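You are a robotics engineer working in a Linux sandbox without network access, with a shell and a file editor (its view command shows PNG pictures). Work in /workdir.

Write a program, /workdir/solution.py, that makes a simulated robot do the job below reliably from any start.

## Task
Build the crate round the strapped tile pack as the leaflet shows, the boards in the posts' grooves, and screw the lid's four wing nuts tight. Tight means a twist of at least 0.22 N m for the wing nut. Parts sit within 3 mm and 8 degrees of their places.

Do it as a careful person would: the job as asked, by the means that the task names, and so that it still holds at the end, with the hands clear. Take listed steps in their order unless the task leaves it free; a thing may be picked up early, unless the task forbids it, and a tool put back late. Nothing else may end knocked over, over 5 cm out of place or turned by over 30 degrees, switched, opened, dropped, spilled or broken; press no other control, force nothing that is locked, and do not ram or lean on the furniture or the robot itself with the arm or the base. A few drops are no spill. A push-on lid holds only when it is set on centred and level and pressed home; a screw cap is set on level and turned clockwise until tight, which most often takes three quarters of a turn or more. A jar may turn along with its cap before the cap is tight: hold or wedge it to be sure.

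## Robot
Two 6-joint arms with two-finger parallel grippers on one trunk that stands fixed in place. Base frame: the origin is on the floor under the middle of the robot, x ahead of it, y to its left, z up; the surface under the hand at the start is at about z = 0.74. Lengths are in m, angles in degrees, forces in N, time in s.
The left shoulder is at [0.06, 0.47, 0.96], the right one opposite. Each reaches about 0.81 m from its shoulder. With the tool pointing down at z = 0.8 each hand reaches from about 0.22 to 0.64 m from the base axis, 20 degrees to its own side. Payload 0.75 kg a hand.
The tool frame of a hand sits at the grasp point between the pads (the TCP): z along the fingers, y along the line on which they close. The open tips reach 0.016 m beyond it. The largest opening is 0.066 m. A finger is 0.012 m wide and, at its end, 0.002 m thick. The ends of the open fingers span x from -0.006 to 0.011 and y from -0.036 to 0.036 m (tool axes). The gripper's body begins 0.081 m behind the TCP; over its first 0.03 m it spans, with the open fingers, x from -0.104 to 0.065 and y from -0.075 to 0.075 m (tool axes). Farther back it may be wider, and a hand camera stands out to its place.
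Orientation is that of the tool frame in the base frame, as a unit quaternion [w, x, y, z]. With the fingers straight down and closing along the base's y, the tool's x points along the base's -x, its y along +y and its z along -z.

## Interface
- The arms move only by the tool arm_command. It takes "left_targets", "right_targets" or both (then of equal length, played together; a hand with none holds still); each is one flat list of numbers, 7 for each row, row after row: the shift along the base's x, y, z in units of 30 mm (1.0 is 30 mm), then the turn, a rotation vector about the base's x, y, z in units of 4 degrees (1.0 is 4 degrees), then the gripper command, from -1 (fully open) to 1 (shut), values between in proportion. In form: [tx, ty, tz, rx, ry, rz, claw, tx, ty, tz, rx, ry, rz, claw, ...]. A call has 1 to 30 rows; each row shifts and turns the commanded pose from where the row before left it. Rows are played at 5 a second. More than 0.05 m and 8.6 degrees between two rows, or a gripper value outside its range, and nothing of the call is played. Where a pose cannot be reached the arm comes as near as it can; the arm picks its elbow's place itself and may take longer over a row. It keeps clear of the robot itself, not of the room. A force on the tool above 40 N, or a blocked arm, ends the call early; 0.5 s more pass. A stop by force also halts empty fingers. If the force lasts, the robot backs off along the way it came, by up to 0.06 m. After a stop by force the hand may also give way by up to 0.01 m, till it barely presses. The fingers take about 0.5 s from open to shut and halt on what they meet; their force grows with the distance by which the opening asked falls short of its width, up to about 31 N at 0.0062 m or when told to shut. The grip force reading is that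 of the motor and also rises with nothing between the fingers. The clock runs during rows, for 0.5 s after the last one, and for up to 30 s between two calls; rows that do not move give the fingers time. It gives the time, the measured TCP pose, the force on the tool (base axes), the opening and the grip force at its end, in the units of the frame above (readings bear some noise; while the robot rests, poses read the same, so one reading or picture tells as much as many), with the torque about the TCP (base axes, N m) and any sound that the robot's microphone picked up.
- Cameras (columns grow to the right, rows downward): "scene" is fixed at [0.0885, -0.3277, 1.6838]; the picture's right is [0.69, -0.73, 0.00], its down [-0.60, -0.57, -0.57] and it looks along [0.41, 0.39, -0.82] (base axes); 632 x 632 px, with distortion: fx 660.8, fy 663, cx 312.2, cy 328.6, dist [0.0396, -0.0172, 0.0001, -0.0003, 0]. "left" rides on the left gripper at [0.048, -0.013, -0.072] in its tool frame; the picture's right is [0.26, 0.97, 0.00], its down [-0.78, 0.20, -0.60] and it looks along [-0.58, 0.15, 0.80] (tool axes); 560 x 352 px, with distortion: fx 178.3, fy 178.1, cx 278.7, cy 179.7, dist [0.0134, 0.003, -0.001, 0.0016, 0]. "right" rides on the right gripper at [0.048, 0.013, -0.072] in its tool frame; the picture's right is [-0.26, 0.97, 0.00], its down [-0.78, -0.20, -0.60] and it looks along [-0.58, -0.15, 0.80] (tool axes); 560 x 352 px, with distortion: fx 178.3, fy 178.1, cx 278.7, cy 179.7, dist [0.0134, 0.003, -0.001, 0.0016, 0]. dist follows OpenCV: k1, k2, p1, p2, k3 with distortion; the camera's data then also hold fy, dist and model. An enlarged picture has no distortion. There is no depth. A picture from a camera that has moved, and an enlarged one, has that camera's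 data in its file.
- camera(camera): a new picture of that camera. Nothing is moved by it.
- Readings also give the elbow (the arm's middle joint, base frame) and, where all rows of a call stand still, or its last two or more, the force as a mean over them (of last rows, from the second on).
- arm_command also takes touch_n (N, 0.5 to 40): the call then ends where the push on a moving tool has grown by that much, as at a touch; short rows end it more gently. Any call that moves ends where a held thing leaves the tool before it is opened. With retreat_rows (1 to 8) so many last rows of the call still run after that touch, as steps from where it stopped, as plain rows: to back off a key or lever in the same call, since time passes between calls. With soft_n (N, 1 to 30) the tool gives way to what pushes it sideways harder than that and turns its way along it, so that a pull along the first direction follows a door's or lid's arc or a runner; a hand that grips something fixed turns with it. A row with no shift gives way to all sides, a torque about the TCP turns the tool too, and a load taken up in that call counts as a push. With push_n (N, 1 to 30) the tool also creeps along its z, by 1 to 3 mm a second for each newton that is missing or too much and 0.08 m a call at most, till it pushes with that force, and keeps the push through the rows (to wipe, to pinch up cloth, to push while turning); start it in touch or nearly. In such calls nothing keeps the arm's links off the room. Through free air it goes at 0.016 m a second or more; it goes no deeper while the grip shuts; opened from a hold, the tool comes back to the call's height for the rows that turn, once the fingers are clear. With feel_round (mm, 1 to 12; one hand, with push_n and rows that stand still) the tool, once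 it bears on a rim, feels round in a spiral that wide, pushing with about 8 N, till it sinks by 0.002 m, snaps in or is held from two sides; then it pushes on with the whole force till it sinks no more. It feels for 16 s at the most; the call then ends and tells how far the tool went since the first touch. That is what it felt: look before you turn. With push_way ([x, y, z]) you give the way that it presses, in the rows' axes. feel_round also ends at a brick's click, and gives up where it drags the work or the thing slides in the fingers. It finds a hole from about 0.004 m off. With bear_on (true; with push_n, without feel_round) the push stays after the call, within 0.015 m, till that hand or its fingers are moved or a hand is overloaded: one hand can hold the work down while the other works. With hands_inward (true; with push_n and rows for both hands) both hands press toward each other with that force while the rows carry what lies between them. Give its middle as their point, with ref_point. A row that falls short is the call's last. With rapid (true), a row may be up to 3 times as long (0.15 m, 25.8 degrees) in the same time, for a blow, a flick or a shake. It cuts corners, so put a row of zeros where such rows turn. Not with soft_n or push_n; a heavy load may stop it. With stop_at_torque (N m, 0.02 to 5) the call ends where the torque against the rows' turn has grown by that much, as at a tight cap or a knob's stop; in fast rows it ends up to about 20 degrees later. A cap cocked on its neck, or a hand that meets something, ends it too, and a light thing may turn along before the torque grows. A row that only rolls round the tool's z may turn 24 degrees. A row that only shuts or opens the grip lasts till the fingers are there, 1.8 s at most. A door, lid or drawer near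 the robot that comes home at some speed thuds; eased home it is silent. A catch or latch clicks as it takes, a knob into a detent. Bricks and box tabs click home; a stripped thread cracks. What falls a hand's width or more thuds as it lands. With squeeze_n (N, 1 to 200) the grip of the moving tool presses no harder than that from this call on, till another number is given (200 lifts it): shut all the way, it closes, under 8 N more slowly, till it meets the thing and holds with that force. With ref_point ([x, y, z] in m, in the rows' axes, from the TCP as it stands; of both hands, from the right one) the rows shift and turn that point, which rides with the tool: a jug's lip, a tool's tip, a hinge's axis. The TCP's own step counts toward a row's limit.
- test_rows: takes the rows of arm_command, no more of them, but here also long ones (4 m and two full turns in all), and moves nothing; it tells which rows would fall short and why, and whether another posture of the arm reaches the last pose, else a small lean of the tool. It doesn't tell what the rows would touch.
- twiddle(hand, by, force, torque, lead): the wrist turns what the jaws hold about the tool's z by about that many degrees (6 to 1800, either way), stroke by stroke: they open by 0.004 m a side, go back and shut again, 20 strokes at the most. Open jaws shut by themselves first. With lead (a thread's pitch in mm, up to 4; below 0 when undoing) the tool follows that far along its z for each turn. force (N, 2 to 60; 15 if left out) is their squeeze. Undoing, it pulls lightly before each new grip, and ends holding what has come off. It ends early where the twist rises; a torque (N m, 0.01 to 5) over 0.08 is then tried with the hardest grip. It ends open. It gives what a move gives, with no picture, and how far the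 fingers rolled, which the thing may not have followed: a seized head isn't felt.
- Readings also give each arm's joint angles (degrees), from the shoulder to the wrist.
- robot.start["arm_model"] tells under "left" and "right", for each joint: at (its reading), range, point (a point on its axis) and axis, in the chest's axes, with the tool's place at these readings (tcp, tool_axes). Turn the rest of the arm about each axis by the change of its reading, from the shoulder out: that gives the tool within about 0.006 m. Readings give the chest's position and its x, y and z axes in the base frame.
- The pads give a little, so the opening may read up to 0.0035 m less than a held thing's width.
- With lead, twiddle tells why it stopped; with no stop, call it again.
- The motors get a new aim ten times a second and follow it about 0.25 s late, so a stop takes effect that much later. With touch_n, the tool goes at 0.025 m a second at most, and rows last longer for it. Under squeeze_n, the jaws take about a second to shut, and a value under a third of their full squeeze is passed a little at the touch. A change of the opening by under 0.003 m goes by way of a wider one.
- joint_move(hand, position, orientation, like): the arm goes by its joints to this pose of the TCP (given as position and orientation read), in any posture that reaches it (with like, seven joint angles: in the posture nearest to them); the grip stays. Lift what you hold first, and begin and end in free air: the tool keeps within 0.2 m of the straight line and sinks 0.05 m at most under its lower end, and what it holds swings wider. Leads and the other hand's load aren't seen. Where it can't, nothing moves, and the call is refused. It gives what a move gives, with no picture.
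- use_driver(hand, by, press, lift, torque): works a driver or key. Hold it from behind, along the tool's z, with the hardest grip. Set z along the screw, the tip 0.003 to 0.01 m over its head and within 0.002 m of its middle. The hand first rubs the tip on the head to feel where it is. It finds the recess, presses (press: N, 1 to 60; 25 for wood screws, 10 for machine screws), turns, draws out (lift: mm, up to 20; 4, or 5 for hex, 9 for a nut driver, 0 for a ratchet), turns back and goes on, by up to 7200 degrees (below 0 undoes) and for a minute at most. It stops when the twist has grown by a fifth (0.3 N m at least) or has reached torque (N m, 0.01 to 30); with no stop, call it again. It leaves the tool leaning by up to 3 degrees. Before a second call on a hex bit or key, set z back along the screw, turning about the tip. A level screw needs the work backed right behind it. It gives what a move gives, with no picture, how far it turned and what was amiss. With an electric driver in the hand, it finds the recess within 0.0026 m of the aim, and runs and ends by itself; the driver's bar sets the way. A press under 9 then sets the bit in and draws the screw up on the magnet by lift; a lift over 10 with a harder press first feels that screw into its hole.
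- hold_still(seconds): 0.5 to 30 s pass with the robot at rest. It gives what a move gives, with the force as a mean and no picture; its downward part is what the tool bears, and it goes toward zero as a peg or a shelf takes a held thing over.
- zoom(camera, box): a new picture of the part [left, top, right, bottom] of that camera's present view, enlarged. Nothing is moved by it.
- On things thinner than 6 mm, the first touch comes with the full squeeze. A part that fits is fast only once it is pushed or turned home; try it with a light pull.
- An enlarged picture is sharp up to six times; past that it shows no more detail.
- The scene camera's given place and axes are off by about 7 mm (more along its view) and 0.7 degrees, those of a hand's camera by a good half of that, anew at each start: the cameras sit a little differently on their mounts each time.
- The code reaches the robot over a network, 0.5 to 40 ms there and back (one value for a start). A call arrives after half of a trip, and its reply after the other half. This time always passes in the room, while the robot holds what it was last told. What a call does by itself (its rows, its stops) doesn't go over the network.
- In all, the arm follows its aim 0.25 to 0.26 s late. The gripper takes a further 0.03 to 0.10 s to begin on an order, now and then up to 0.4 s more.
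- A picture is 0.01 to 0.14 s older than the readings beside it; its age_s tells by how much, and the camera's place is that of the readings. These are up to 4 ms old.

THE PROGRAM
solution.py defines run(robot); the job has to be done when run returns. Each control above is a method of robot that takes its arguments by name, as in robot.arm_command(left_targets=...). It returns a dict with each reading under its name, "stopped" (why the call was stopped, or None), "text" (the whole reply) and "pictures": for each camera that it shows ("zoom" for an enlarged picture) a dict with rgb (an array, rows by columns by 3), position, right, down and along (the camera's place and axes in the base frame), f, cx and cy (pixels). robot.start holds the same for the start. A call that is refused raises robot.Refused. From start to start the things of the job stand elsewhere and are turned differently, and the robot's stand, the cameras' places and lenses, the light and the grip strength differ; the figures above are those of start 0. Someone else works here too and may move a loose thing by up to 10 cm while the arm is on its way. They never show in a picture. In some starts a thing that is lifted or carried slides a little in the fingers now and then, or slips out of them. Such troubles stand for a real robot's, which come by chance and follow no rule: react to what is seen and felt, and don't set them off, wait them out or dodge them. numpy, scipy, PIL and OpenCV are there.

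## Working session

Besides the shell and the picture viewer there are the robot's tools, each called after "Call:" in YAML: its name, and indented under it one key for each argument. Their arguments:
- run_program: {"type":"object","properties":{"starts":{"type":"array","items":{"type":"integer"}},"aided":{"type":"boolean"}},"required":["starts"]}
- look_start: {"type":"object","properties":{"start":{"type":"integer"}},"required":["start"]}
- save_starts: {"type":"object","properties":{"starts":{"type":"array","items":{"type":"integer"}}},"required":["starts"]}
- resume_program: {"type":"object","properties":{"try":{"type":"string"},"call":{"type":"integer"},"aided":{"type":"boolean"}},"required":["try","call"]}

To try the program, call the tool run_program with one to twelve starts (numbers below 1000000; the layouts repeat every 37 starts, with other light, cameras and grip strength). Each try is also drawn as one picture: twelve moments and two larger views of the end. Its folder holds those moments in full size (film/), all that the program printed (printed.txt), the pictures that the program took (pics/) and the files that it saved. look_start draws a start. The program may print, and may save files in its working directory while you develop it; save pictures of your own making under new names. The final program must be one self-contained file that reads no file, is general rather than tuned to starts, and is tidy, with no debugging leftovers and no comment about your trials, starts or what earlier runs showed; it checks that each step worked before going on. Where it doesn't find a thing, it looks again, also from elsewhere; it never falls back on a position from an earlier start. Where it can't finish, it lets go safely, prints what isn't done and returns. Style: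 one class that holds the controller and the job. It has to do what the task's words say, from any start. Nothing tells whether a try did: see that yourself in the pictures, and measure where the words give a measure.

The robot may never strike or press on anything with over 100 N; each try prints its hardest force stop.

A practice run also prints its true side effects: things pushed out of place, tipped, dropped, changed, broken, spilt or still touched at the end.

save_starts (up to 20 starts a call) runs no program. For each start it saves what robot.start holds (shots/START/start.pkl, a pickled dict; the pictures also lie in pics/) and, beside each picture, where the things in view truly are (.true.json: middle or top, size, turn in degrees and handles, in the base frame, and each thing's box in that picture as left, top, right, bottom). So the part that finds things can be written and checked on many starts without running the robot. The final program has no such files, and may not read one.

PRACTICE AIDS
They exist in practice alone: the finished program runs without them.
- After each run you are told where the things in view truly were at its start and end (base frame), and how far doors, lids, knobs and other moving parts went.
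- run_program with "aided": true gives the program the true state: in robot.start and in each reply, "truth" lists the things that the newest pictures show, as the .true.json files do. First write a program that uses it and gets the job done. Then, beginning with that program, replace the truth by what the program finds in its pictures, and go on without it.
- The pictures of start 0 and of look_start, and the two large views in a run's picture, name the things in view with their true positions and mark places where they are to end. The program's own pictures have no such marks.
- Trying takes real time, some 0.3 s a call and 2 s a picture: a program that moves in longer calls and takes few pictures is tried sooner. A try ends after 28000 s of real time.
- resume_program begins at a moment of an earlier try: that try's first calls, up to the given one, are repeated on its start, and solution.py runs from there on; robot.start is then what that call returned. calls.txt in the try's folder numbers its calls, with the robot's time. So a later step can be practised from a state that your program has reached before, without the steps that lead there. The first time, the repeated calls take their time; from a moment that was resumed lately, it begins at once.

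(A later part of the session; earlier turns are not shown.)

```bash
cd /workdir/src; cat g_handle.py
```

```text
    # ------------------------------------------------------------ choosing how to hold a part

    def effort(self, arm, hold, T, above, gap, heights, fall=0.0):
        """How awkward it is to have a part in that hold at T and so far above, and how far short of T the hand has to stop."""
        q = self.reach(arm, T @ hold.G)
        top = None if q is None else self.reach(arm, raised(T @ hold.G, above))
        if top is None or np.abs(top - q).max() > 50 * DEG:
            return np.inf, 0.0
        short = max(0.0, rise_to_clear(heights, arm_points(arm.stand, q, gap)))
        stretch = stretch_cost(min(q[2], top[2]))
        if hold.heavy:
            stretch += max(0.0, 70 * DEG - joints_for(arm.stand, raised(T @ hold.G, 0.13))[2]) / (8 * DEG)
        return np.inf if short > fall else hold.cost + short / 0.02 + stretch + (q[3] / (70 * DEG)) ** 2, short

    def take_effort(self, arm, hold, T, heights):
        return self.effort(arm, hold, T, 0.045, hold.opening, heights)[0]

    def ways_to_take(self, part, heights, cramped=False):
        """The arms and holds in which a part can be taken up, the easiest first; those like one that failed come late."""
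        def shunned(arm, hold):
            return 3 * sum(way.part is part and way.arm is arm and apart(way.hold.G, hold.G)[1] < 25 * DEG for way in self.mishaps)

        holds, alone = HOLDS[part.kind], height_map([part, *self.fixtures], ROOMY)
        if cramped or all(self.take_effort(arm, hold, part.T, alone) > 4 for arm, hold in itertools.product(self.arms, holds)):
            holds = holds + [aslant(hold, side * angle) for hold in holds for side in (-1, 1) for angle in (4, 8, 13, 19, 26)]
        return easiest_first(Record(arm=arm, hold=hold, cost=self.take_effort(arm, hold, part.T, heights) + shunned(arm, hold))
                             for arm, hold in itertools.product(self.arms, holds))

    def takeable(self, parts):
        """Those of the parts that can be taken up, each with its ways; with less room to spare only if there are none else."""
        for margins, cramped in ((ROOMY, False), (TIGHT, False), (TIGHT, True)):
            heights = height_map(self.things(), margins)
            options = [(part, ways) for part in parts for ways in [self.ways_to_take(part, heights, cramped)] if ways]
            if options:
                break
        return sorted(options, key=lambda option: option[1][0].cost)

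    def ways_to_seat(self, seats):
        """The arms and holds in which a part can be brought into one of the seats, the easiest first."""
        heights, ways = height_map(self.things(), TIGHT), []
        for seat, arm in itertools.product(seats, self.arms):
            for S, hold in itertools.product(seat.poses, HOLDS[seat.kind]):
                T = self.base.T @ S
                if seat.kind != "nut" or (hold.tilt == 0 and hold.width > 0.03 and joints_for(arm.stand, T @ hold.G)[5] < -115 * DEG):
                    cost, short = self.effort(arm, hold, T, seat.mouth - S[2, 3] + seat.hover, hold.width + RELEASE, heights, seat.fall)
                    ways.append(Record(arm=arm, hold=hold, seat=seat, S=S, cost=cost, short=short))
        return easiest_first(ways)

    def direct_plan(self, options, puts):
        """A takeable part and a way to seat it that go well together, or None. Parts near the crate are taken first."""
        plans = []
        for part, takes in options:
            distance = min(np.linalg.norm((part.T - self.base.T)[:2, 3]), 0.25)
            plans += [Record(part=part, take=take, put=put, cost=take.cost + put.cost + 10 * distance)
                      for take in takes for put in puts if take.arm is put.arm and (take.hold.square or take.hold) is put.hold]
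        return next(iter(easiest_first(plans)), None)

    def free_spots(self, part, things):
        """Poses in which a part could stand, on the table or on top of the crate, and costs that prefer roomy and near ones."""
        places = np.array(list(itertools.product(np.arange(self.front, 0.64, 0.025), np.arange(-0.45, 0.5, 0.025), np.arange(12) * 30 * DEG)))
        rooms = looked_up(room_map(things, self.front), spread_on_table(places, footprint(part.shape))).min(1)
        spots = [(on_table(*place), 0.04 / room + 2 * np.linalg.norm(place[:2] - self.base.T[:2, 3]))
                 for place, room in zip(places, rooms) if room > 0.012]
        if any(other.kind == "lid" for other in self.seated):
            spots += [(self.base.T @ S, 2.0) for S in LID_SPOTS]
        elif "board" in part.kind and self.seated:
            spots += [(self.base.T @ S, 6.0) for S in PACK_SPOTS]
        return map(np.array, zip(*spots))

    def relay_plan(self, part, takes, puts=(), taken=(), limit=np.inf, margins=AMPLE):
        """One of the ways to take a part, and a free spot from which one of the puts can be made; or None."""
        things = [*self.things(part), *taken]
        heights, best, (spots, costs) = height_map(things, margins), Record(cost=limit), self.free_spots(part, things)
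        puts = easiest_first({(put.arm.hand, id(put.hold)): put for put in puts[::-1]}.values())[:16]
        sides = [(ways, least_costs(ways, spots)) for ways in (puts, takes) if ways]
        bounds = costs + sum(least.min(1) for _, least in sides)
        for k in itertools.takewhile(lambda k: bounds[k] < best.cost, np.argsort(bounds)):
            cost = bounds[k]
            for ways, least in sides:
                rest, cost, take = cost - least[k].min(), np.inf, None
                for i in itertools.takewhile(lambda i: rest + least[k, i] < min(cost, best.cost), np.argsort(least[k])):
                    way = ways[i]
                    total = rest + way.cost + self.take_effort(way.arm, way.hold.square or way.hold, spots[k], heights)
                    cost, take = (total, way) if total < cost else (cost, take)
            if cost < best.cost:
                best = Record(cost=cost, part=part, take=take, T=spots[k])
        return best if best.cost < limit else None

    def easiest_relay(self, options, puts=(), taken=(), limit=np.inf):
        """A plan to stand one of the takeable parts elsewhere, or None."""
        plans = (self.relay_plan(part, takes, puts, taken, limit, margins)
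                 for margins in (AMPLE, ROOMY)[:1 + (limit == np.inf)] for part, takes in options)
        return next(filter(None, plans), None)

    # ------------------------------------------------------------ taking up and setting down

    def refit(self, arm, part):
        """Corrects the pose of a standing thing from the hand's picture; forgets a loose part that is no longer there."""
        kind, others = KINDS[part.kind], self.things(part)
        view = self.snap(arm, apply(part.T, part.shape.corners), 0.015, 3)
        fit = closest_fit(view, kind, round_about(part.T, 5 * MM), others, (5, 2.5, 1.2, 0.6))
        self.trace("refit", view, part, fit, others)
        least = kind.least * (0.4 if fit.weakest > 0.08 else 0.8)
        if fit.score < least or fit.count < 0.1 * len(part.shape.points) or apart(fit.T, part.T)[1] > 30 * DEG:
            self.lose(part, "the %s is not where it was" % part.kind)
        part.T = levelled(fit.T @ pose(UP * part.shape.high[2]), fit.T[2, 3] - TABLE)

    def lose(self, part, why):
        self.loose, self.seated, self.lost = without(self.loose, part), without(self.seated, part), part
        raise RuntimeError(why)

    def hover(self, arm, part, hold, **options):
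        arm.claw = claw_for(hold.opening)
        self.travel(arm, raised(part.T @ hold.G, clearing(part, hold) + 0.014), **options)

    def grasp(self, arm, part, hold):
        """Comes down on a part and closes the fingers on it; returns its pose in the tool's axes."""
        depth = clearing(part, hold)
        for _ in range(3):
            self.refit(arm, part)
            miss = apply(inverse(raised(part.T @ hold.G, depth)) @ self.tool(arm), PAD) - PAD
            if np.linalg.norm(miss) < 3 * MM:
                break
            self.come_over(arm, raised(part.T @ hold.G, depth), [PAD], 1.2 * MM)
        self.slide(arm, part.T @ hold.G, 0.006)
        self.trace("grasp", apply(inverse(part.T @ hold.G) @ self.tool(arm), PAD) - PAD)
        grip = inverse(self.tool(arm)) @ part.T
        if hold.square:
            self.set_gap(arm, 0, squeeze_n=200 if hold.heavy else 6)
            self.trace("shut", arm.gap)
            self.slide(arm, raised(self.tool(arm), 0.022), 0.004)
        self.set_gap(arm, 0, squeeze_n=200)
        self.trace("shut", arm.gap)
        if not gripping(arm, hold):
            self.set_gap(arm, hold.opening)
            self.lose(part, "the fingers did not close on the %s" % part.kind)
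        return centred(grip, hold.square or hold)

    def pick(self, arm, part, hold):
        """Takes a loose part up."""
        self.mishaps.append(Record(part=part, arm=arm, hold=hold))
        self.hover(arm, part, hold)
        arm.grip = self.grasp(arm, part, hold)
        self.mishaps.pop()
        arm.held, arm.hold = part, hold.square or hold
        self.slide(arm, raised(self.tool(arm), 0.03), 0.006)
        self.check_grip(arm)
        self.insist_on_grip(arm)

    def load(self, arm):
        """The held part as a thing to be fitted: it may have slid between the pads, but stays square to them."""
        part, T = arm.held, self.tool(arm) @ centred(arm.grip, arm.hold)
        if not gripping(arm, arm.hold):
            arm.held, part.T = None, T
            self.lose(part, "the %s has slipped out of the fingers" % part.kind)
        across = np.abs(arm.hold.G[:3, 1])
        return Record(shape=part.shape, T=T, spread=np.r_[(2 - 1.7 * across) * MM, (0.15 + 2 * across) * DEG])

    def check_grip(self, arm):
        """Makes sure that the hand still has its part and finds how far that has sunk or swung; returns the picture."""
        thing, pads = self.load(arm), self.tool(arm) @ pose(PAD)
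        view = self.snap(arm, apply(thing.T, thing.shape.corners), 0.015, 3)
        starts = [raised(pads @ pose(R=turn_y(swing * DEG)) @ inverse(pads) @ thing.T, -sink * MM)
                  for sink in (0, 6, 12, 18) for swing in (0, -7, 7, -14, 14)]
        fit = best_fit([view], thing.shape, starts, thing.spread, (4, 2, 1, 0.5))
        self.trace("grip", view, arm, fit)
        if fit.score > 0.3 and fit.count > 60:
            arm.grip = inverse(self.tool(arm)) @ fit.T
        return view

    @staticmethod
    def insist_on_grip(arm):
        """Gives up a grip in which the part has swung far, been pushed up or sunk to the fingertips."""
        meant, held_at = apply(arm.hold.G, PAD)[2], apply(inverse(arm.grip), PAD)[2]
        highest = (meant + arm.held.shape.high[2]) / 2 + 4 * MM
        if apart(arm.grip, inverse(arm.hold.G))[1] > 12 * DEG or not meant / 2 < held_at < highest:
            raise RuntimeError("the %s has slid in the fingers" % arm.held.kind)

    def set_down(self, arm, T):
        """Stands the held part at the pose T."""
        part = arm.held
        self.travel(arm, raised(T @ inverse(arm.grip), 0.03))
        self.check_grip(arm)
        goal = T @ standing_hold(arm)
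        self.come_over(arm, raised(goal, 0.007), apply(arm.grip, FEET[part.kind]), 1.5 * MM)
        self.slide(arm, raised(goal, -0.002), 0.003)
        part.T = levelled(self.tool(arm) @ arm.grip, T[2, 3] - TABLE)
        self.let_go(arm, arm.hold.opening)
        self.slide(arm, raised(self.tool(arm), clearing(part, arm.hold) + 0.008), 0.008)
        self.refit(arm, part)

    def let_go(self, arm, gap):
        self.set_gap(arm, gap)
        arm.held = None

    def relay(self, plan):
        """Stands a part elsewhere, and returns it."""
        if plan is None:
            raise RuntimeError("there is no way to bring the next part into reach")
        self.trace("relay", plan)
        self.pick(plan.take.arm, plan.part, plan.take.hold)
        self.set_down(plan.take.arm, plan.T)
        return plan.part

    def make_room(self, parts, taken=()):
        """Stands other parts aside until the fingers can get at one of the given ones."""
        for count, part in itertools.product(range(4), parts):
            near = sorted(without(self.loose, part), key=lambda other: apart(other.T, part.T)[0])[:count]
            if self.ways_to_take(part, height_map(self.things(*near), ROOMY)):
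                while near:
                    near = without(near, self.relay(self.easiest_relay(self.takeable(near), taken=[*taken, Record(shape=CRATE, T=part.T)])))
                return

    # ------------------------------------------------------------ bringing a part into its seat

    def watching_pose(self, put, goals):
        """Where the free hand's camera sees a seat from the side, between its open fingers, clear of the other arm at its goals."""
        arm, heights, lid = put.arm.other, height_map(self.things(), WIDE), put.seat.kind == "lid"
        target, busy = apply(self.base.T, [*put.S[:2, 3], put.seat.mouth - 0.02 * lid]), swept_balls(put.arm, goals)
        points = apply(inverse(put.hold.G), KINDS[put.seat.kind].shape.corners * [0.7, 0.7, 0.1])
        places = []
        for distance, rise, swing in itertools.product((0.27, 0.33, 0.4)[lid:], (20, 28, 38, 48), range(55, 150, 15)):
            way = turn_z(swing * DEG * arm.side)[:, 0] * np.cos(rise * DEG) + UP * np.sin(rise * DEG)
            eye = target + distance * way
            goal = self.viewpoint(arm, eye, target, off_axis=26 * DEG, aside=7 * DEG * arm.side)
            q = self.reach(arm, goal)
            if (q is not None and q[2] > BENT and room_between(arm_balls(arm.stand, q), busy) > 0.04
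                    and rise_to_clear(heights, arm_points(arm.stand, q, 0.066)) < -0.01):
                hidden = blocked(points, apply(inverse(goals[0]), eye), gripper_shape(round(put.hold.width / MM)).solids, 0).mean()
                endways = abs(way @ goals[0][:3, 0]) * (2.5 if "board" in put.seat.kind else 1)
                places.append(Record(goal=goal, cost=3 * hidden + endways + 5 * distance + abs(rise - 26) / 20 + abs(swing - 100) / 90))
        if not places:
            raise RuntimeError("the %s arm finds no place to watch from" % arm.hand)
        return easiest_first(places)[0].goal

    def attend(self, put, high, low):
        """Takes the working arm to the high pose over a seat, and the other one to where it watches the way down to the low one."""
        self.rise(put.arm)
        turns = range(8 if put.seat.kind == "nut" else 1)
        watcher, goal = put.arm.other, self.watching_pose(put, [high] + [low @ pose(R=turn_z(k * np.pi / 4)) for k in turns])
        watcher.claw = -1.0
        self.travel(watcher, goal)
        self.travel(put.arm, high)
        if self.parked(watcher):
            self.travel(watcher, goal, other_yields=False)

    @staticmethod
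    def crate_shape(parts):
        """The base with the given seated parts on it."""
        return joined([Record(shape=BASE, T=pose()), *(Record(shape=part.shape, T=part.seat) for part in parts)])

    def neighbours(self, kind, S):
        """The seated parts whose play matters for a seat: the two posts beside a board, or the lid under a nut."""
        return [part for part in self.seated
                if part.kind == "lid" or ("board" in kind and part.kind == "post" and np.hypot(*(part.seat - S)[:2, 3]) < 0.08)]

    def measure(self, put, part, spread=None):
        """Fits the crate and a part to both hands' pictures. The part is held, or else within the spread of its seat.

        Returns the part's fit and the pose of its seat; that of a board is taken from the grooves of the posts.
        """
        arm, S, near, start = put.arm, put.S, without(self.neighbours(part.kind, put.S), part), levelled(self.base.T)
        views = [self.check_grip(arm) if arm.held else self.snap(arm, apply(start @ S, part.shape.corners), 0.015, 3)]
        thing = self.load(arm) if arm.held else Record(shape=part.shape, T=start @ part.seat, spread=spread)
        opening = apply(start @ raised(S, put.seat.mouth - S[2, 3]), part.shape.corners * [1, 1, 0])
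        whole, own = apply(start, BASE.corners), np.vstack([apply(thing.T, part.shape.corners), opening])
        views += [self.snap(arm.other, whole, 0.01, 6, CAMERA_DOUBT), self.snap(arm.other, own, 0.012, 6, CAMERA_DOUBT)]
        if part.kind == "lid":
            tips = sorted(apply(start, BASE.rods[:, [0, 1, 3]]), key=lambda tip: np.linalg.norm(tip - views[1].camera[:3, 3]))
            views += [self.snap(arm.other, [tip], 0.03, 6, CAMERA_DOUBT) for tip in tips[:2]]
        else:
            views.append(self.snap(arm, whole, 0.0, 3))
        nut = part.kind == "nut"
        frame = [] if nut else [other for other in without(self.seated, *near, part) if other.kind == "post"]
        rest, others = without(self.seated, part, *near, *frame), self.fixtures + without(self.loose, part)
        rough = best_fit(views, joined(built_on(pose(), near)) if nut else self.crate_shape(frame + near), round_about(start, 4 * MM)[::2],
                         spread_of(4, 1 + nut, 0.3, 2), (5, 2.5, 1), [thing, *others, *built_on(start, rest)], 0.44)
        if nut:
            anchor = Record(shape=rod_end_shape(*S[:2, 3] / MM), T=rough.T, spread=spread_of(0.8, 0.25, 0.02, 0.02))
        else:
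            anchor = Record(shape=self.crate_shape(frame), T=levelled(rough.T @ pose(UP * put.seat.mouth)), spread=spread_of(3, 1, 0.3, 2))
        thing.T = thing.T if arm.held else anchor.T @ part.seat
        things = [anchor, thing, *built_on(anchor.T, near)]
        base, fit, *sides = fit_together(views, things, others + built_on(anchor.T, rest))
        self.trace("measure", [base, fit, *sides], things, others + built_on(anchor.T, rest), views, arm)
        if sides[0].score < 0.65 * near[0].score if nut else max(rough.score, base.score) < 0.25:
            self.lose(self.base, "the crate is not where it was")
        self.base.T, goal = levelled(base.T @ pose(UP * put.seat.mouth)), base.T @ S
        if len(sides) == 2:
            along = goal[:3, 0]
            first, second = sorted(sides, key=lambda side: side.T[:3, 3] @ along)
            ends = [apply(inverse(goal) @ side.T, np.r_[0.011 * np.round(side.T[:3, :2].T @ along * way), 0.104])
                    for side, way in ((first, 1), (second, -1))]
            x, y, _ = ends[1] - ends[0]
            goal = goal @ pose(np.mean(ends, axis=0) * [1, 1, 0], turn_z(np.arctan2(y, x)))
        return fit, goal

    def jiggle(self, arm, T, radius, twist, descent=0.0):
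        """Presses the held part down to the pose T while it circles and twists a little, to find its way in."""
        shares = np.arange(1, 41) / 40
        circling = [T @ pose(radius * min(0.3 + share, 1) * turn_z(10 * np.pi * share)[:, 0] + UP * descent * max(1 - 1.25 * share, 0),
                             turn_z(twist * np.sin(7 * np.pi * share))) for share in shares]
        self.follow((arm, [joints_for(arm.stand, P @ inverse(arm.grip)) for P in [*circling, T]]), learn=0)

    def approach(self, put):
        """Brings the held part high over its seat, where the other hand watches it."""
        T = self.base.T @ put.S @ inverse(put.arm.grip)
        self.attend(put, raised(T, put.seat.mouth - put.S[2, 3] + put.seat.hover), raised(T, put.short))

    def errors_at_mouth(self, put, lean):
        """How far the held part's feet are from the mouth of its seat, and the pose of the seat, shifted lengthwise by the lean."""
        fit, goal = self.measure(put, put.arm.held)
        put.arm.grip, feet, goal = inverse(self.tool(put.arm)) @ fit.T, FEET[put.seat.kind], goal @ pose([lean, 0, 0])
        errors = apply(inverse(raised(goal, put.seat.mouth - put.S[2, 3])) @ fit.T, feet) - feet
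        self.trace("align", errors)
        sunk = errors[:, 2] < -put.seat.bite
        return Record(aside=np.hypot(*errors.T[:2]).max(), low=errors[:, 2].min(), high=errors[:, 2].max(),
                      sunk_end=np.sign(feet[sunk, 0].sum()) * (len(feet) == 2),
                      inside=sunk.all() and np.abs(errors[:, :2]).max() < 3.5 * MM), goal

    def enter(self, put):
        """Lines the held part up with its seat and lets it down until it is guided; returns the pose of the seat.

        Where only one end of a part has gone in, the next try is aimed a little toward that end.
        """
        arm, entry, presses, target, lean = put.arm, put.seat.mouth - put.S[2, 3], 0, None, 0.0
        for attempt in range(18):
            errors, goal = self.errors_at_mouth(put, lean)
            if errors.inside:
                return goal
            if errors.low < MM:
                self.slide(arm, raised(self.tool(arm), 0.008 - errors.low), 0.004)
                lean = np.clip(lean + 0.6 * MM * errors.sunk_end, -1.8 * MM, 1.8 * MM)
            self.insist_on_grip(arm)
            if not (MM < errors.low and errors.high < 8 * MM and errors.aside < put.seat.play * (1 + attempt / 8)):
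                seen = raised(goal, entry + 0.005) @ inverse(arm.grip)
                target = between(target, seen, 0.6) if attempt > 1 and target is not None and errors.aside < 3 * MM else seen
                self.come_over(arm, target, apply(arm.grip, FEET[put.seat.kind]), 0.55 * put.seat.play, 7)
                continue
            if presses:
                self.jiggle(arm, raised(goal, entry - 0.006), (1.2 + 0.3 * presses) * MM, (0.4 + 0.2 * presses) * DEG, 0.008)
            else:
                self.slide(arm, raised(goal, entry - 0.006) @ inverse(arm.grip), 0.003)
            presses, target = presses + 1, None
        raise RuntimeError("the %s does not go in" % put.seat.kind)

    def let_down(self, put, goal):
        """Lowers the held part, which is guided already, as far as the hand can follow it, lets go and checks that it sits."""
        arm, part, entry = put.arm, put.arm.held, put.seat.mouth - put.S[2, 3]
        hand = arm_points(arm.stand, joints_for(arm.stand, goal @ inverse(arm.grip)), arm.hold.width + RELEASE)
        short = np.clip(rise_to_clear(height_map(self.things(), TIGHT), hand), 0, entry - 0.012) if put.seat.fall else 0
        end, out = raised(goal, short - 1.5 * MM), raised(goal, entry + 0.01) @ inverse(arm.grip)
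        height = (self.tool(arm) @ arm.grip - end)[2, 3]
        for stop in np.linspace(height, 0, int(height / 0.04) + 2)[1:]:
            left = self.slide(arm, raised(end, stop) @ inverse(arm.grip), 0.006, 0.5 * (stop > 0))
            for radius in (1.0, 1.5, 2.0):
                self.trace("down", (self.tool(arm) @ arm.grip - raised(end, stop))[:3, 3])
                if left < (8 if stop else 4.5) * MM:
                    break
                self.jiggle(arm, raised(end, stop - MM), radius * MM, (3 if part.kind == "post" else 1) * DEG, left + 4 * MM)
                left = (self.tool(arm) @ arm.grip - end)[2, 3] - stop
            if left > 8 * MM and put.seat.fall and short + stop + left < entry - 0.025:
                break
            if left > 8 * MM:
                self.slide(arm, out, 0.006)
                raise RuntimeError("the %s sticks on its way down" % part.kind)
        released, part.T = self.tool(arm), goal
        self.let_go(arm, arm.hold.width + RELEASE)
        self.slide(arm, raised(released, max(entry * ("board" in part.kind), clearing(part, arm.hold) + 0.008)), 0.008)
        self.count_seated(part, put)
        if not self.sits(put, part, spread_of(1, 2, 1, 1)):
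            self.take_back(arm, part, released, out)
        part.place = put.seat

    def take_back(self, arm, part, released, out):
        """Takes a part that does not sit out of the crate again, if it is still where it was let go."""
        why = "the %s does not sit in its place" % part.kind
        self.slide(arm, released, 0.004)
        self.set_gap(arm, 0)
        if not gripping(arm, arm.hold):
            self.set_gap(arm, arm.hold.width + RELEASE)
            self.lose(part, why)
        arm.held, self.loose, self.seated = part, [*self.loose, part], without(self.seated, part)
        self.slide(arm, out, 0.006)
        raise RuntimeError(why)

    def sits(self, put, part, spread):
        """Whether the pictures show a part that has been let go in its seat."""
        fit, goal = self.measure(put, part, spread)
        self.trace("seated", fit, goal)
        top, part.score = part.shape.high * UP, fit.score
        return fit.score > 0.2 and np.abs(apply(fit.T, top) - apply(goal, top)).max() < 4 * MM

    def count_seated(self, part, put):
        part.seat, part.place = put.S, None
        self.loose = without(self.loose, part)
        self.seated.append(part)
```

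```bash
cd /workdir/src; cat h_job.py
```

```text
    # ------------------------------------------------------------ the wing nuts

    def start_nut(self, put):
        """Turns the held nut, which is pressed on its rod, into the thread and lets it go."""
        arm, part = put.arm, put.arm.held
        self.roll(arm, STROKE_END - arm.read[5], 12 * DEG)
        self.count_seated(part, put)
        part.seat = pose(put.S[:3, 3], turn_z(yaw_of(inverse(self.base.T) @ self.tool(arm) @ arm.grip)))
        self.slack = Record(part=part, put=put, strokes=0, idle=[0.07], tight=False)
        self.let_go(arm, arm.hold.opening)

    def over_nut(self, nut, lead=0.0, latest=30 * DEG):
        """The upright tool pose that has the fingertips beside the wings, clear of the lid, and turned past them by the lead.

        Of the two such poses it is the one with the wrist less than half a turn before the latest angle.
        """
        S = self.base.T @ nut.part.seat
        T = pointing(S[:3, 3] + 0.024 * UP, yaw_of(S) - lead, 0)
        return T if latest - np.pi <= joints_for(nut.put.arm.stand, T)[5] < latest else T @ pose(R=turn_z(np.pi))

    def set_spanner(self, nut, lead, latest, shift=0.0):
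        """Turns the open jaws back and closes them half way, so that they stand beside the nut's wings like a spanner.

        Returns the wrist's angle at which they will meet the wings.
        """
        arm = nut.put.arm
        for _ in range(3):
            goal = self.over_nut(nut, lead, latest) @ pose([shift, 0, 0])
            q = joints_for(arm.stand, goal)
            self.set_gap(arm, nut.put.hold.opening)
            if not arm.aim_known:
                self.renew_aim(arm)
            self.roll(arm, q[5] - self.joints(arm)[5], 22 * DEG)
            self.come_over(arm, goal, tolerance=1.5 * MM, tries=4)
            self.send([(arm, [self.aim_for(arm, q, 0)])])
            self.set_gap(arm, SPANNER)
            if arm.gap < SPANNER + 4 * MM:
                return q[5] - lead + WING_LAG
            nut.part.seat = nut.part.seat @ pose(R=turn_z(60 * DEG))
        raise RuntimeError("the jaws do not get beside the nut's wings")

    def note_wings(self, nut, contact):
        """Keeps track of the wings, which the spanner has pushed ahead since the wrist's angle of contact."""
        nut.part.seat = nut.part.seat @ pose(R=turn_z(min(0, contact - self.joints(nut.put.arm)[5])))

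    def pull_tight(self, nut):
        """Turns a nut on in small steps; returns whether the twist has got well over what is asked.

        A twist that stays a little lower counts too, since the whole crate then turns on the table.
        """
        arm, twists = nut.put.arm, np.zeros(1)
        contact = self.set_spanner(nut, 32 * DEG, 70 * DEG, -PAD[0])
        while twists[-2:].mean() < TWIST and (twists > 0.17).sum() < 16 and len(twists) < (45 if twists.max() > 0.1 else 25):
            self.roll(arm, 2 * DEG)
            self.trace("stroke", arm, nut.put, None)
            twists = np.append(twists, arm.twist - np.median(nut.idle))
        self.note_wings(nut, contact)
        self.trace("pull", twists)
        return twists[-2:].mean() >= TWIST or np.median(twists[-7:]) > TWIST - 0.07

    def run_down(self, nut):
        """Turns a nut stroke by stroke, slowly toward the end, and pulls it tight where the twist rises."""
        arm, pulls = nut.put.arm, 0
        for _ in range(max(14 - nut.strokes, 6)):
            contact = self.set_spanner(nut, 9 * DEG, 30 * DEG)
            nut.strokes += 1
            step, torque = (16 * DEG, 0.2) if nut.strokes <= QUICK_STROKES else (3.7 * DEG, 0.14)
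            stopped = self.roll(arm, STROKE_END - arm.read[5], step, stop_at_torque=torque)
            self.trace("stroke", arm, nut.put, stopped)
            self.note_wings(nut, contact)
            if not stopped and arm.twist < np.median(nut.idle) + 0.15:
                nut.idle.append(arm.twist)
                continue
            if self.pull_tight(nut):
                return
            pulls += 1
            if pulls == 2:
                break
        raise RuntimeError("the nut does not get tight")

    def tighten(self, nut):
        """Tightens a nut that has been started on its rod, and checks that it is down on the lid."""
        put, arm, spread = nut.put, nut.put.arm, spread_of(1, 3, 0.5, 12)
        if nut.strokes or apart(self.tool(arm), self.over_nut(nut))[0] > 0.025:
            arm.claw = claw_for(put.hold.opening)
            self.attend(put, *(raised(self.over_nut(nut), height) for height in (0.035, 0)))
            if self.measure(put, nut.part, spread)[0].score < 0.12 and nut.strokes > 18:
                self.slack = None
                self.lose(nut.part, "the nut is not on its rod")
        if not nut.tight:
            self.run_down(nut)
            nut.tight = True
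            self.set_gap(arm, put.hold.opening)
            self.slide(arm, raised(self.tool(arm), 0.035), 0.008)
        nut.tight = self.sits(put, nut.part, spread) or nut.strokes > QUICK_STROKES
        if not nut.tight:
            raise RuntimeError("the nut is not down on the lid")
        nut.part.place, self.slack = put.seat, None

    # ------------------------------------------------------------ sliding the base into reach

    def ways_to_station(self):
        """Paths along the table that end with all rods of the base in reach from straight above, the best first."""
        start = np.array([*self.base.T[:2, 3], yaw_of(self.base.T)])
        steps = np.stack(np.meshgrid(np.arange(-36, 7), np.arange(-26, 27), np.arange(-20, 21), indexing="ij"), axis=-1)
        places, first = (start + steps * [0.01, 0.01, 5 * DEG]).reshape(-1, 3), np.flatnonzero(~steps.any(-1))[0]
        small = [part for part in self.loose if part.kind in ("post", "nut")]
        room = room_map(without(self.things(self.base), *small), 0)
        rim = np.array([point for point in footprint(BASE) if (np.abs(point) > BASE.high[:2] - MM).any()])
        rooms = np.concatenate([looked_up(room, spread_on_table(some, rim)).min(1) for some in np.array_split(places, 20)])
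        overhang = self.front - spread_on_table(places, BASE.corners)[..., 0].min(1)
        allowed = (rooms > min(0.006, rooms[first] - MM)) & (overhang < max(0.022, overhang[first] + MM))
        tolls = np.where(allowed, 0.03 + 1e-5 / (rooms + MM) ** 2, np.inf)
        costs, before = cheapest_paths(tolls.reshape(steps.shape[:3]), first)
        shoulders = np.array([arm.stand[:2, 3] for arm in self.arms])
        rods = np.linalg.norm(spread_on_table(places, BASE.rods)[:, :, None] - shoulders, axis=3).min(2).max(1)
        middle = np.linalg.norm(places[:, None, :2] - shoulders, axis=2).max(1)
        costs += np.maximum(rods - 0.5, 0) ** 2 * 500 + np.maximum(rods - 0.535, 0) ** 2 * 4000
        costs += np.maximum(middle - 0.56, 0) * 15 + 0.04 / (rooms + 0.01)
        costs += np.maximum(overhang, 0) * 20 + np.abs(places[:, 2] - start[2]) * 0.5 + np.where(rods < 0.564, 0, np.inf)
        costs[first] -= 1.5
        ways = []
        for last in np.argsort(costs)[:300]:
            cells = [last]
            while before[cells[0]] >= 0:
                cells.insert(0, before[cells[0]])
            swept = spread_on_table(places[cells[1:]], rim)
            hits = [part for part in small if np.linalg.norm(swept - part.T[:2, 3], axis=2).min(initial=1) < 0.036]
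            ways.append(Record(cost=costs[last] + 0.5 * len(hits), path=[on_table(*place) for place in places[cells]], hits=hits))
        return easiest_first(ways)

    def pinches_for(self, path):
        """For each arm a hold on a rod of the base, and the joint angles with which it follows the path; or None.

        Where the tools cannot turn as far as the base does, the rods turn between the fingers.
        """
        heights, own_heights = height_map(self.things(), ROOMY), height_map([self.base], ROOMY)
        holds = [way for arm in self.arms for way in easiest_first(
            Record(arm=arm, hold=hold, cost=self.take_effort(arm, hold, path[0], heights)) for hold in ROD_HOLDS)]
        for lag in (0, 0.5, 1):
            ways = {arm.hand: [] for arm in self.arms}
            for way in holds:
                rod, stand = pose([*way.hold.corner, 0]), way.arm.stand
                poses = [T @ rod @ pose(R=turn_z(lag * yaw_of(inverse(T) @ path[0]))) @ inverse(rod) @ way.hold.G for T in path]
                way.joints = [joints_for(stand, T) for T in poses]
                if (all(map(within_reach, way.joints)) and self.reach(way.arm, raised(poses[-1], 0.04)) is not None
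                        and all(rise_to_clear(own_heights, apply(path[0] @ inverse(T), arm_points(stand, q, way.hold.opening))) < 0
                                for T, q in zip(path[::-3], way.joints[::-3]))):
                    way.balls = [arm_balls(stand, q) for q in way.joints[:1] + way.joints[::-3]]
                    ways[way.arm.hand].append(way)
            for left, right in sorted(itertools.product(*ways.values()), key=lambda pair: pair[0].cost + pair[1].cost):
                if left.hold.corner != right.hold.corner and all(room_between(a, b) > 0.02 for a, b in zip(left.balls, right.balls)):
                    return left, right
        return None

    def slide_base(self, path, pinches):
        """Takes the base by two of its rods and slides it along the path."""
        for k, way in enumerate(pinches):
            self.hover(way.arm, self.base, way.hold, other_yields=k == 0)
        for way in pinches:
            self.grasp(way.arm, self.base, way.hold)
        self.follow(*((way.arm, way.joints[1:]) for way in pinches), learn=0)
        self.base.T = path[-1]
        for way in pinches:
            self.set_gap(way.arm, way.hold.opening)
        for way in pinches:
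            self.slide(way.arm, raised(self.tool(way.arm), 0.04), 0.008)
        self.refit(pinches[0].arm, self.base)

    def bring_base(self):
        """Slides the base to where the hands can work on all of it, and first stands aside what it would hit or hem in."""
        for way in self.ways_to_station()[::10]:
            pinches = len(way.path) > 1 and self.pinches_for(way.path)
            if pinches is not None:
                break
        else:
            raise RuntimeError("there is no way to bring the base into reach")
        self.trace("station", way, pinches)
        crate = Record(shape=CRATE, T=way.path[-1])
        taken = [crate, *(Record(shape=BASE, T=T) for T in way.path)]
        later = [part for part in without(self.loose, *way.hits) if part.kind not in ("pack", "post")]
        parts = way.hits + [part for part in later if not self.ways_to_take(part, height_map([part, crate, *self.fixtures], ROOMY))]
        while parts:
            self.make_room(parts, taken)
            parts = without(parts, self.relay(self.easiest_relay(self.takeable(parts), taken=taken)))
        if pinches:
            self.slide_base(way.path, pinches)

    # ------------------------------------------------------------ the job

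    def free_seats(self, seats):
        return without(seats, *(part.place for part in self.seated))

    def within_grasp(self, parts, puts):
        """A plan to take one of the parts straight to a seat; first stands one elsewhere if that makes it much easier."""
        for _ in range(3):
            options = self.takeable(parts)
            plan = self.direct_plan(options, puts)
            detour = self.easiest_relay(options, puts, limit=plan.take.cost + plan.put.cost - 0.5 if plan else np.inf)
            if plan and not detour:
                return plan
            leaning = [Record(arm=puts[0].arm, hold=hold, cost=hold.cost) for hold in HOLDS[parts[0].kind] if hold.tilt in (30, 60)]
            parts = [self.relay(detour or self.easiest_relay(options, leaning))]
        raise RuntimeError("the %s is out of reach" % parts[0].kind)

    def fill_seat(self, seats):
        """Puts one part into one of the seats."""
        if not self.slack:
            seats = [seat for seat in seats if seat.kind == seats[0].kind]
            parts = [part for part in self.loose if part.kind == seats[0].kind]
            self.make_room(parts)
            puts = self.ways_to_seat(seats)
            if not puts:
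                raise RuntimeError("no %s can be brought to its place" % seats[0].kind)
            plan = self.within_grasp(parts, puts)
            self.trace("plan", plan)
            self.pick(plan.take.arm, plan.part, plan.take.hold)
            self.approach(plan.put)
            goal = self.enter(plan.put)
            if plan.part.kind != "nut":
                return self.let_down(plan.put, goal)
            self.start_nut(plan.put)
        return self.tighten(self.slack)

    def prepare(self):
        self.scan_for_base()
        self.learn_arms()

    def empty_hands(self):
        """Stands what a hand holds on the table, and opens fingers that are shut on nothing."""
        for arm in self.arms:
            if arm.held:
                self.rise(arm)
                hold = Record(**{**vars(arm.hold), "G": raised(standing_hold(arm), 0.008)})
                plan = self.relay_plan(arm.held, [Record(arm=arm, hold=hold, cost=0)])
                if plan is None:
                    raise RuntimeError("there is no room to put the %s down" % arm.held.kind)
                self.set_down(arm, plan.T)
            elif arm.claw == 1:
                self.set_gap(arm, arm.gap + 0.02)

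    def persist(self, step):
        """Takes a step. Where it goes wrong, empties the hands, looks for what is lost, and takes it anew."""
        for _ in range(5):
            try:
                if self.lost is self.base:
                    self.find_crate()
                self.empty_hands()
                if self.lost:
                    self.search()
                return step()
            except (RuntimeError, ValueError, self.robot.Refused) as error:
                self.trace("trouble", error)
                trouble = error
        raise RuntimeError(trouble)

    def stand_clear(self):
        for arm in self.arms:
            self.park(arm)

    def build(self):
        """Does the whole job, or else stops safely and tells what is not done."""
        try:
            for step in (self.prepare, self.survey, self.find_front, self.bring_base):
                self.persist(step)
            for _, seats in STEPS:
                while self.free_seats(seats):
                    self.persist(lambda: self.fill_seat(self.free_seats(seats)))
        except RuntimeError as error:
            print("Not done: %s, because %s." % (", ".join(name for name, seats in STEPS if self.free_seats(seats)), error))
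        self.lost = None
        try:
            self.persist(self.stand_clear)
        except RuntimeError as error:
            print("The hands are not parked, because %s." % error)


def run(robot):
    CrateBuilder(robot).build()
```

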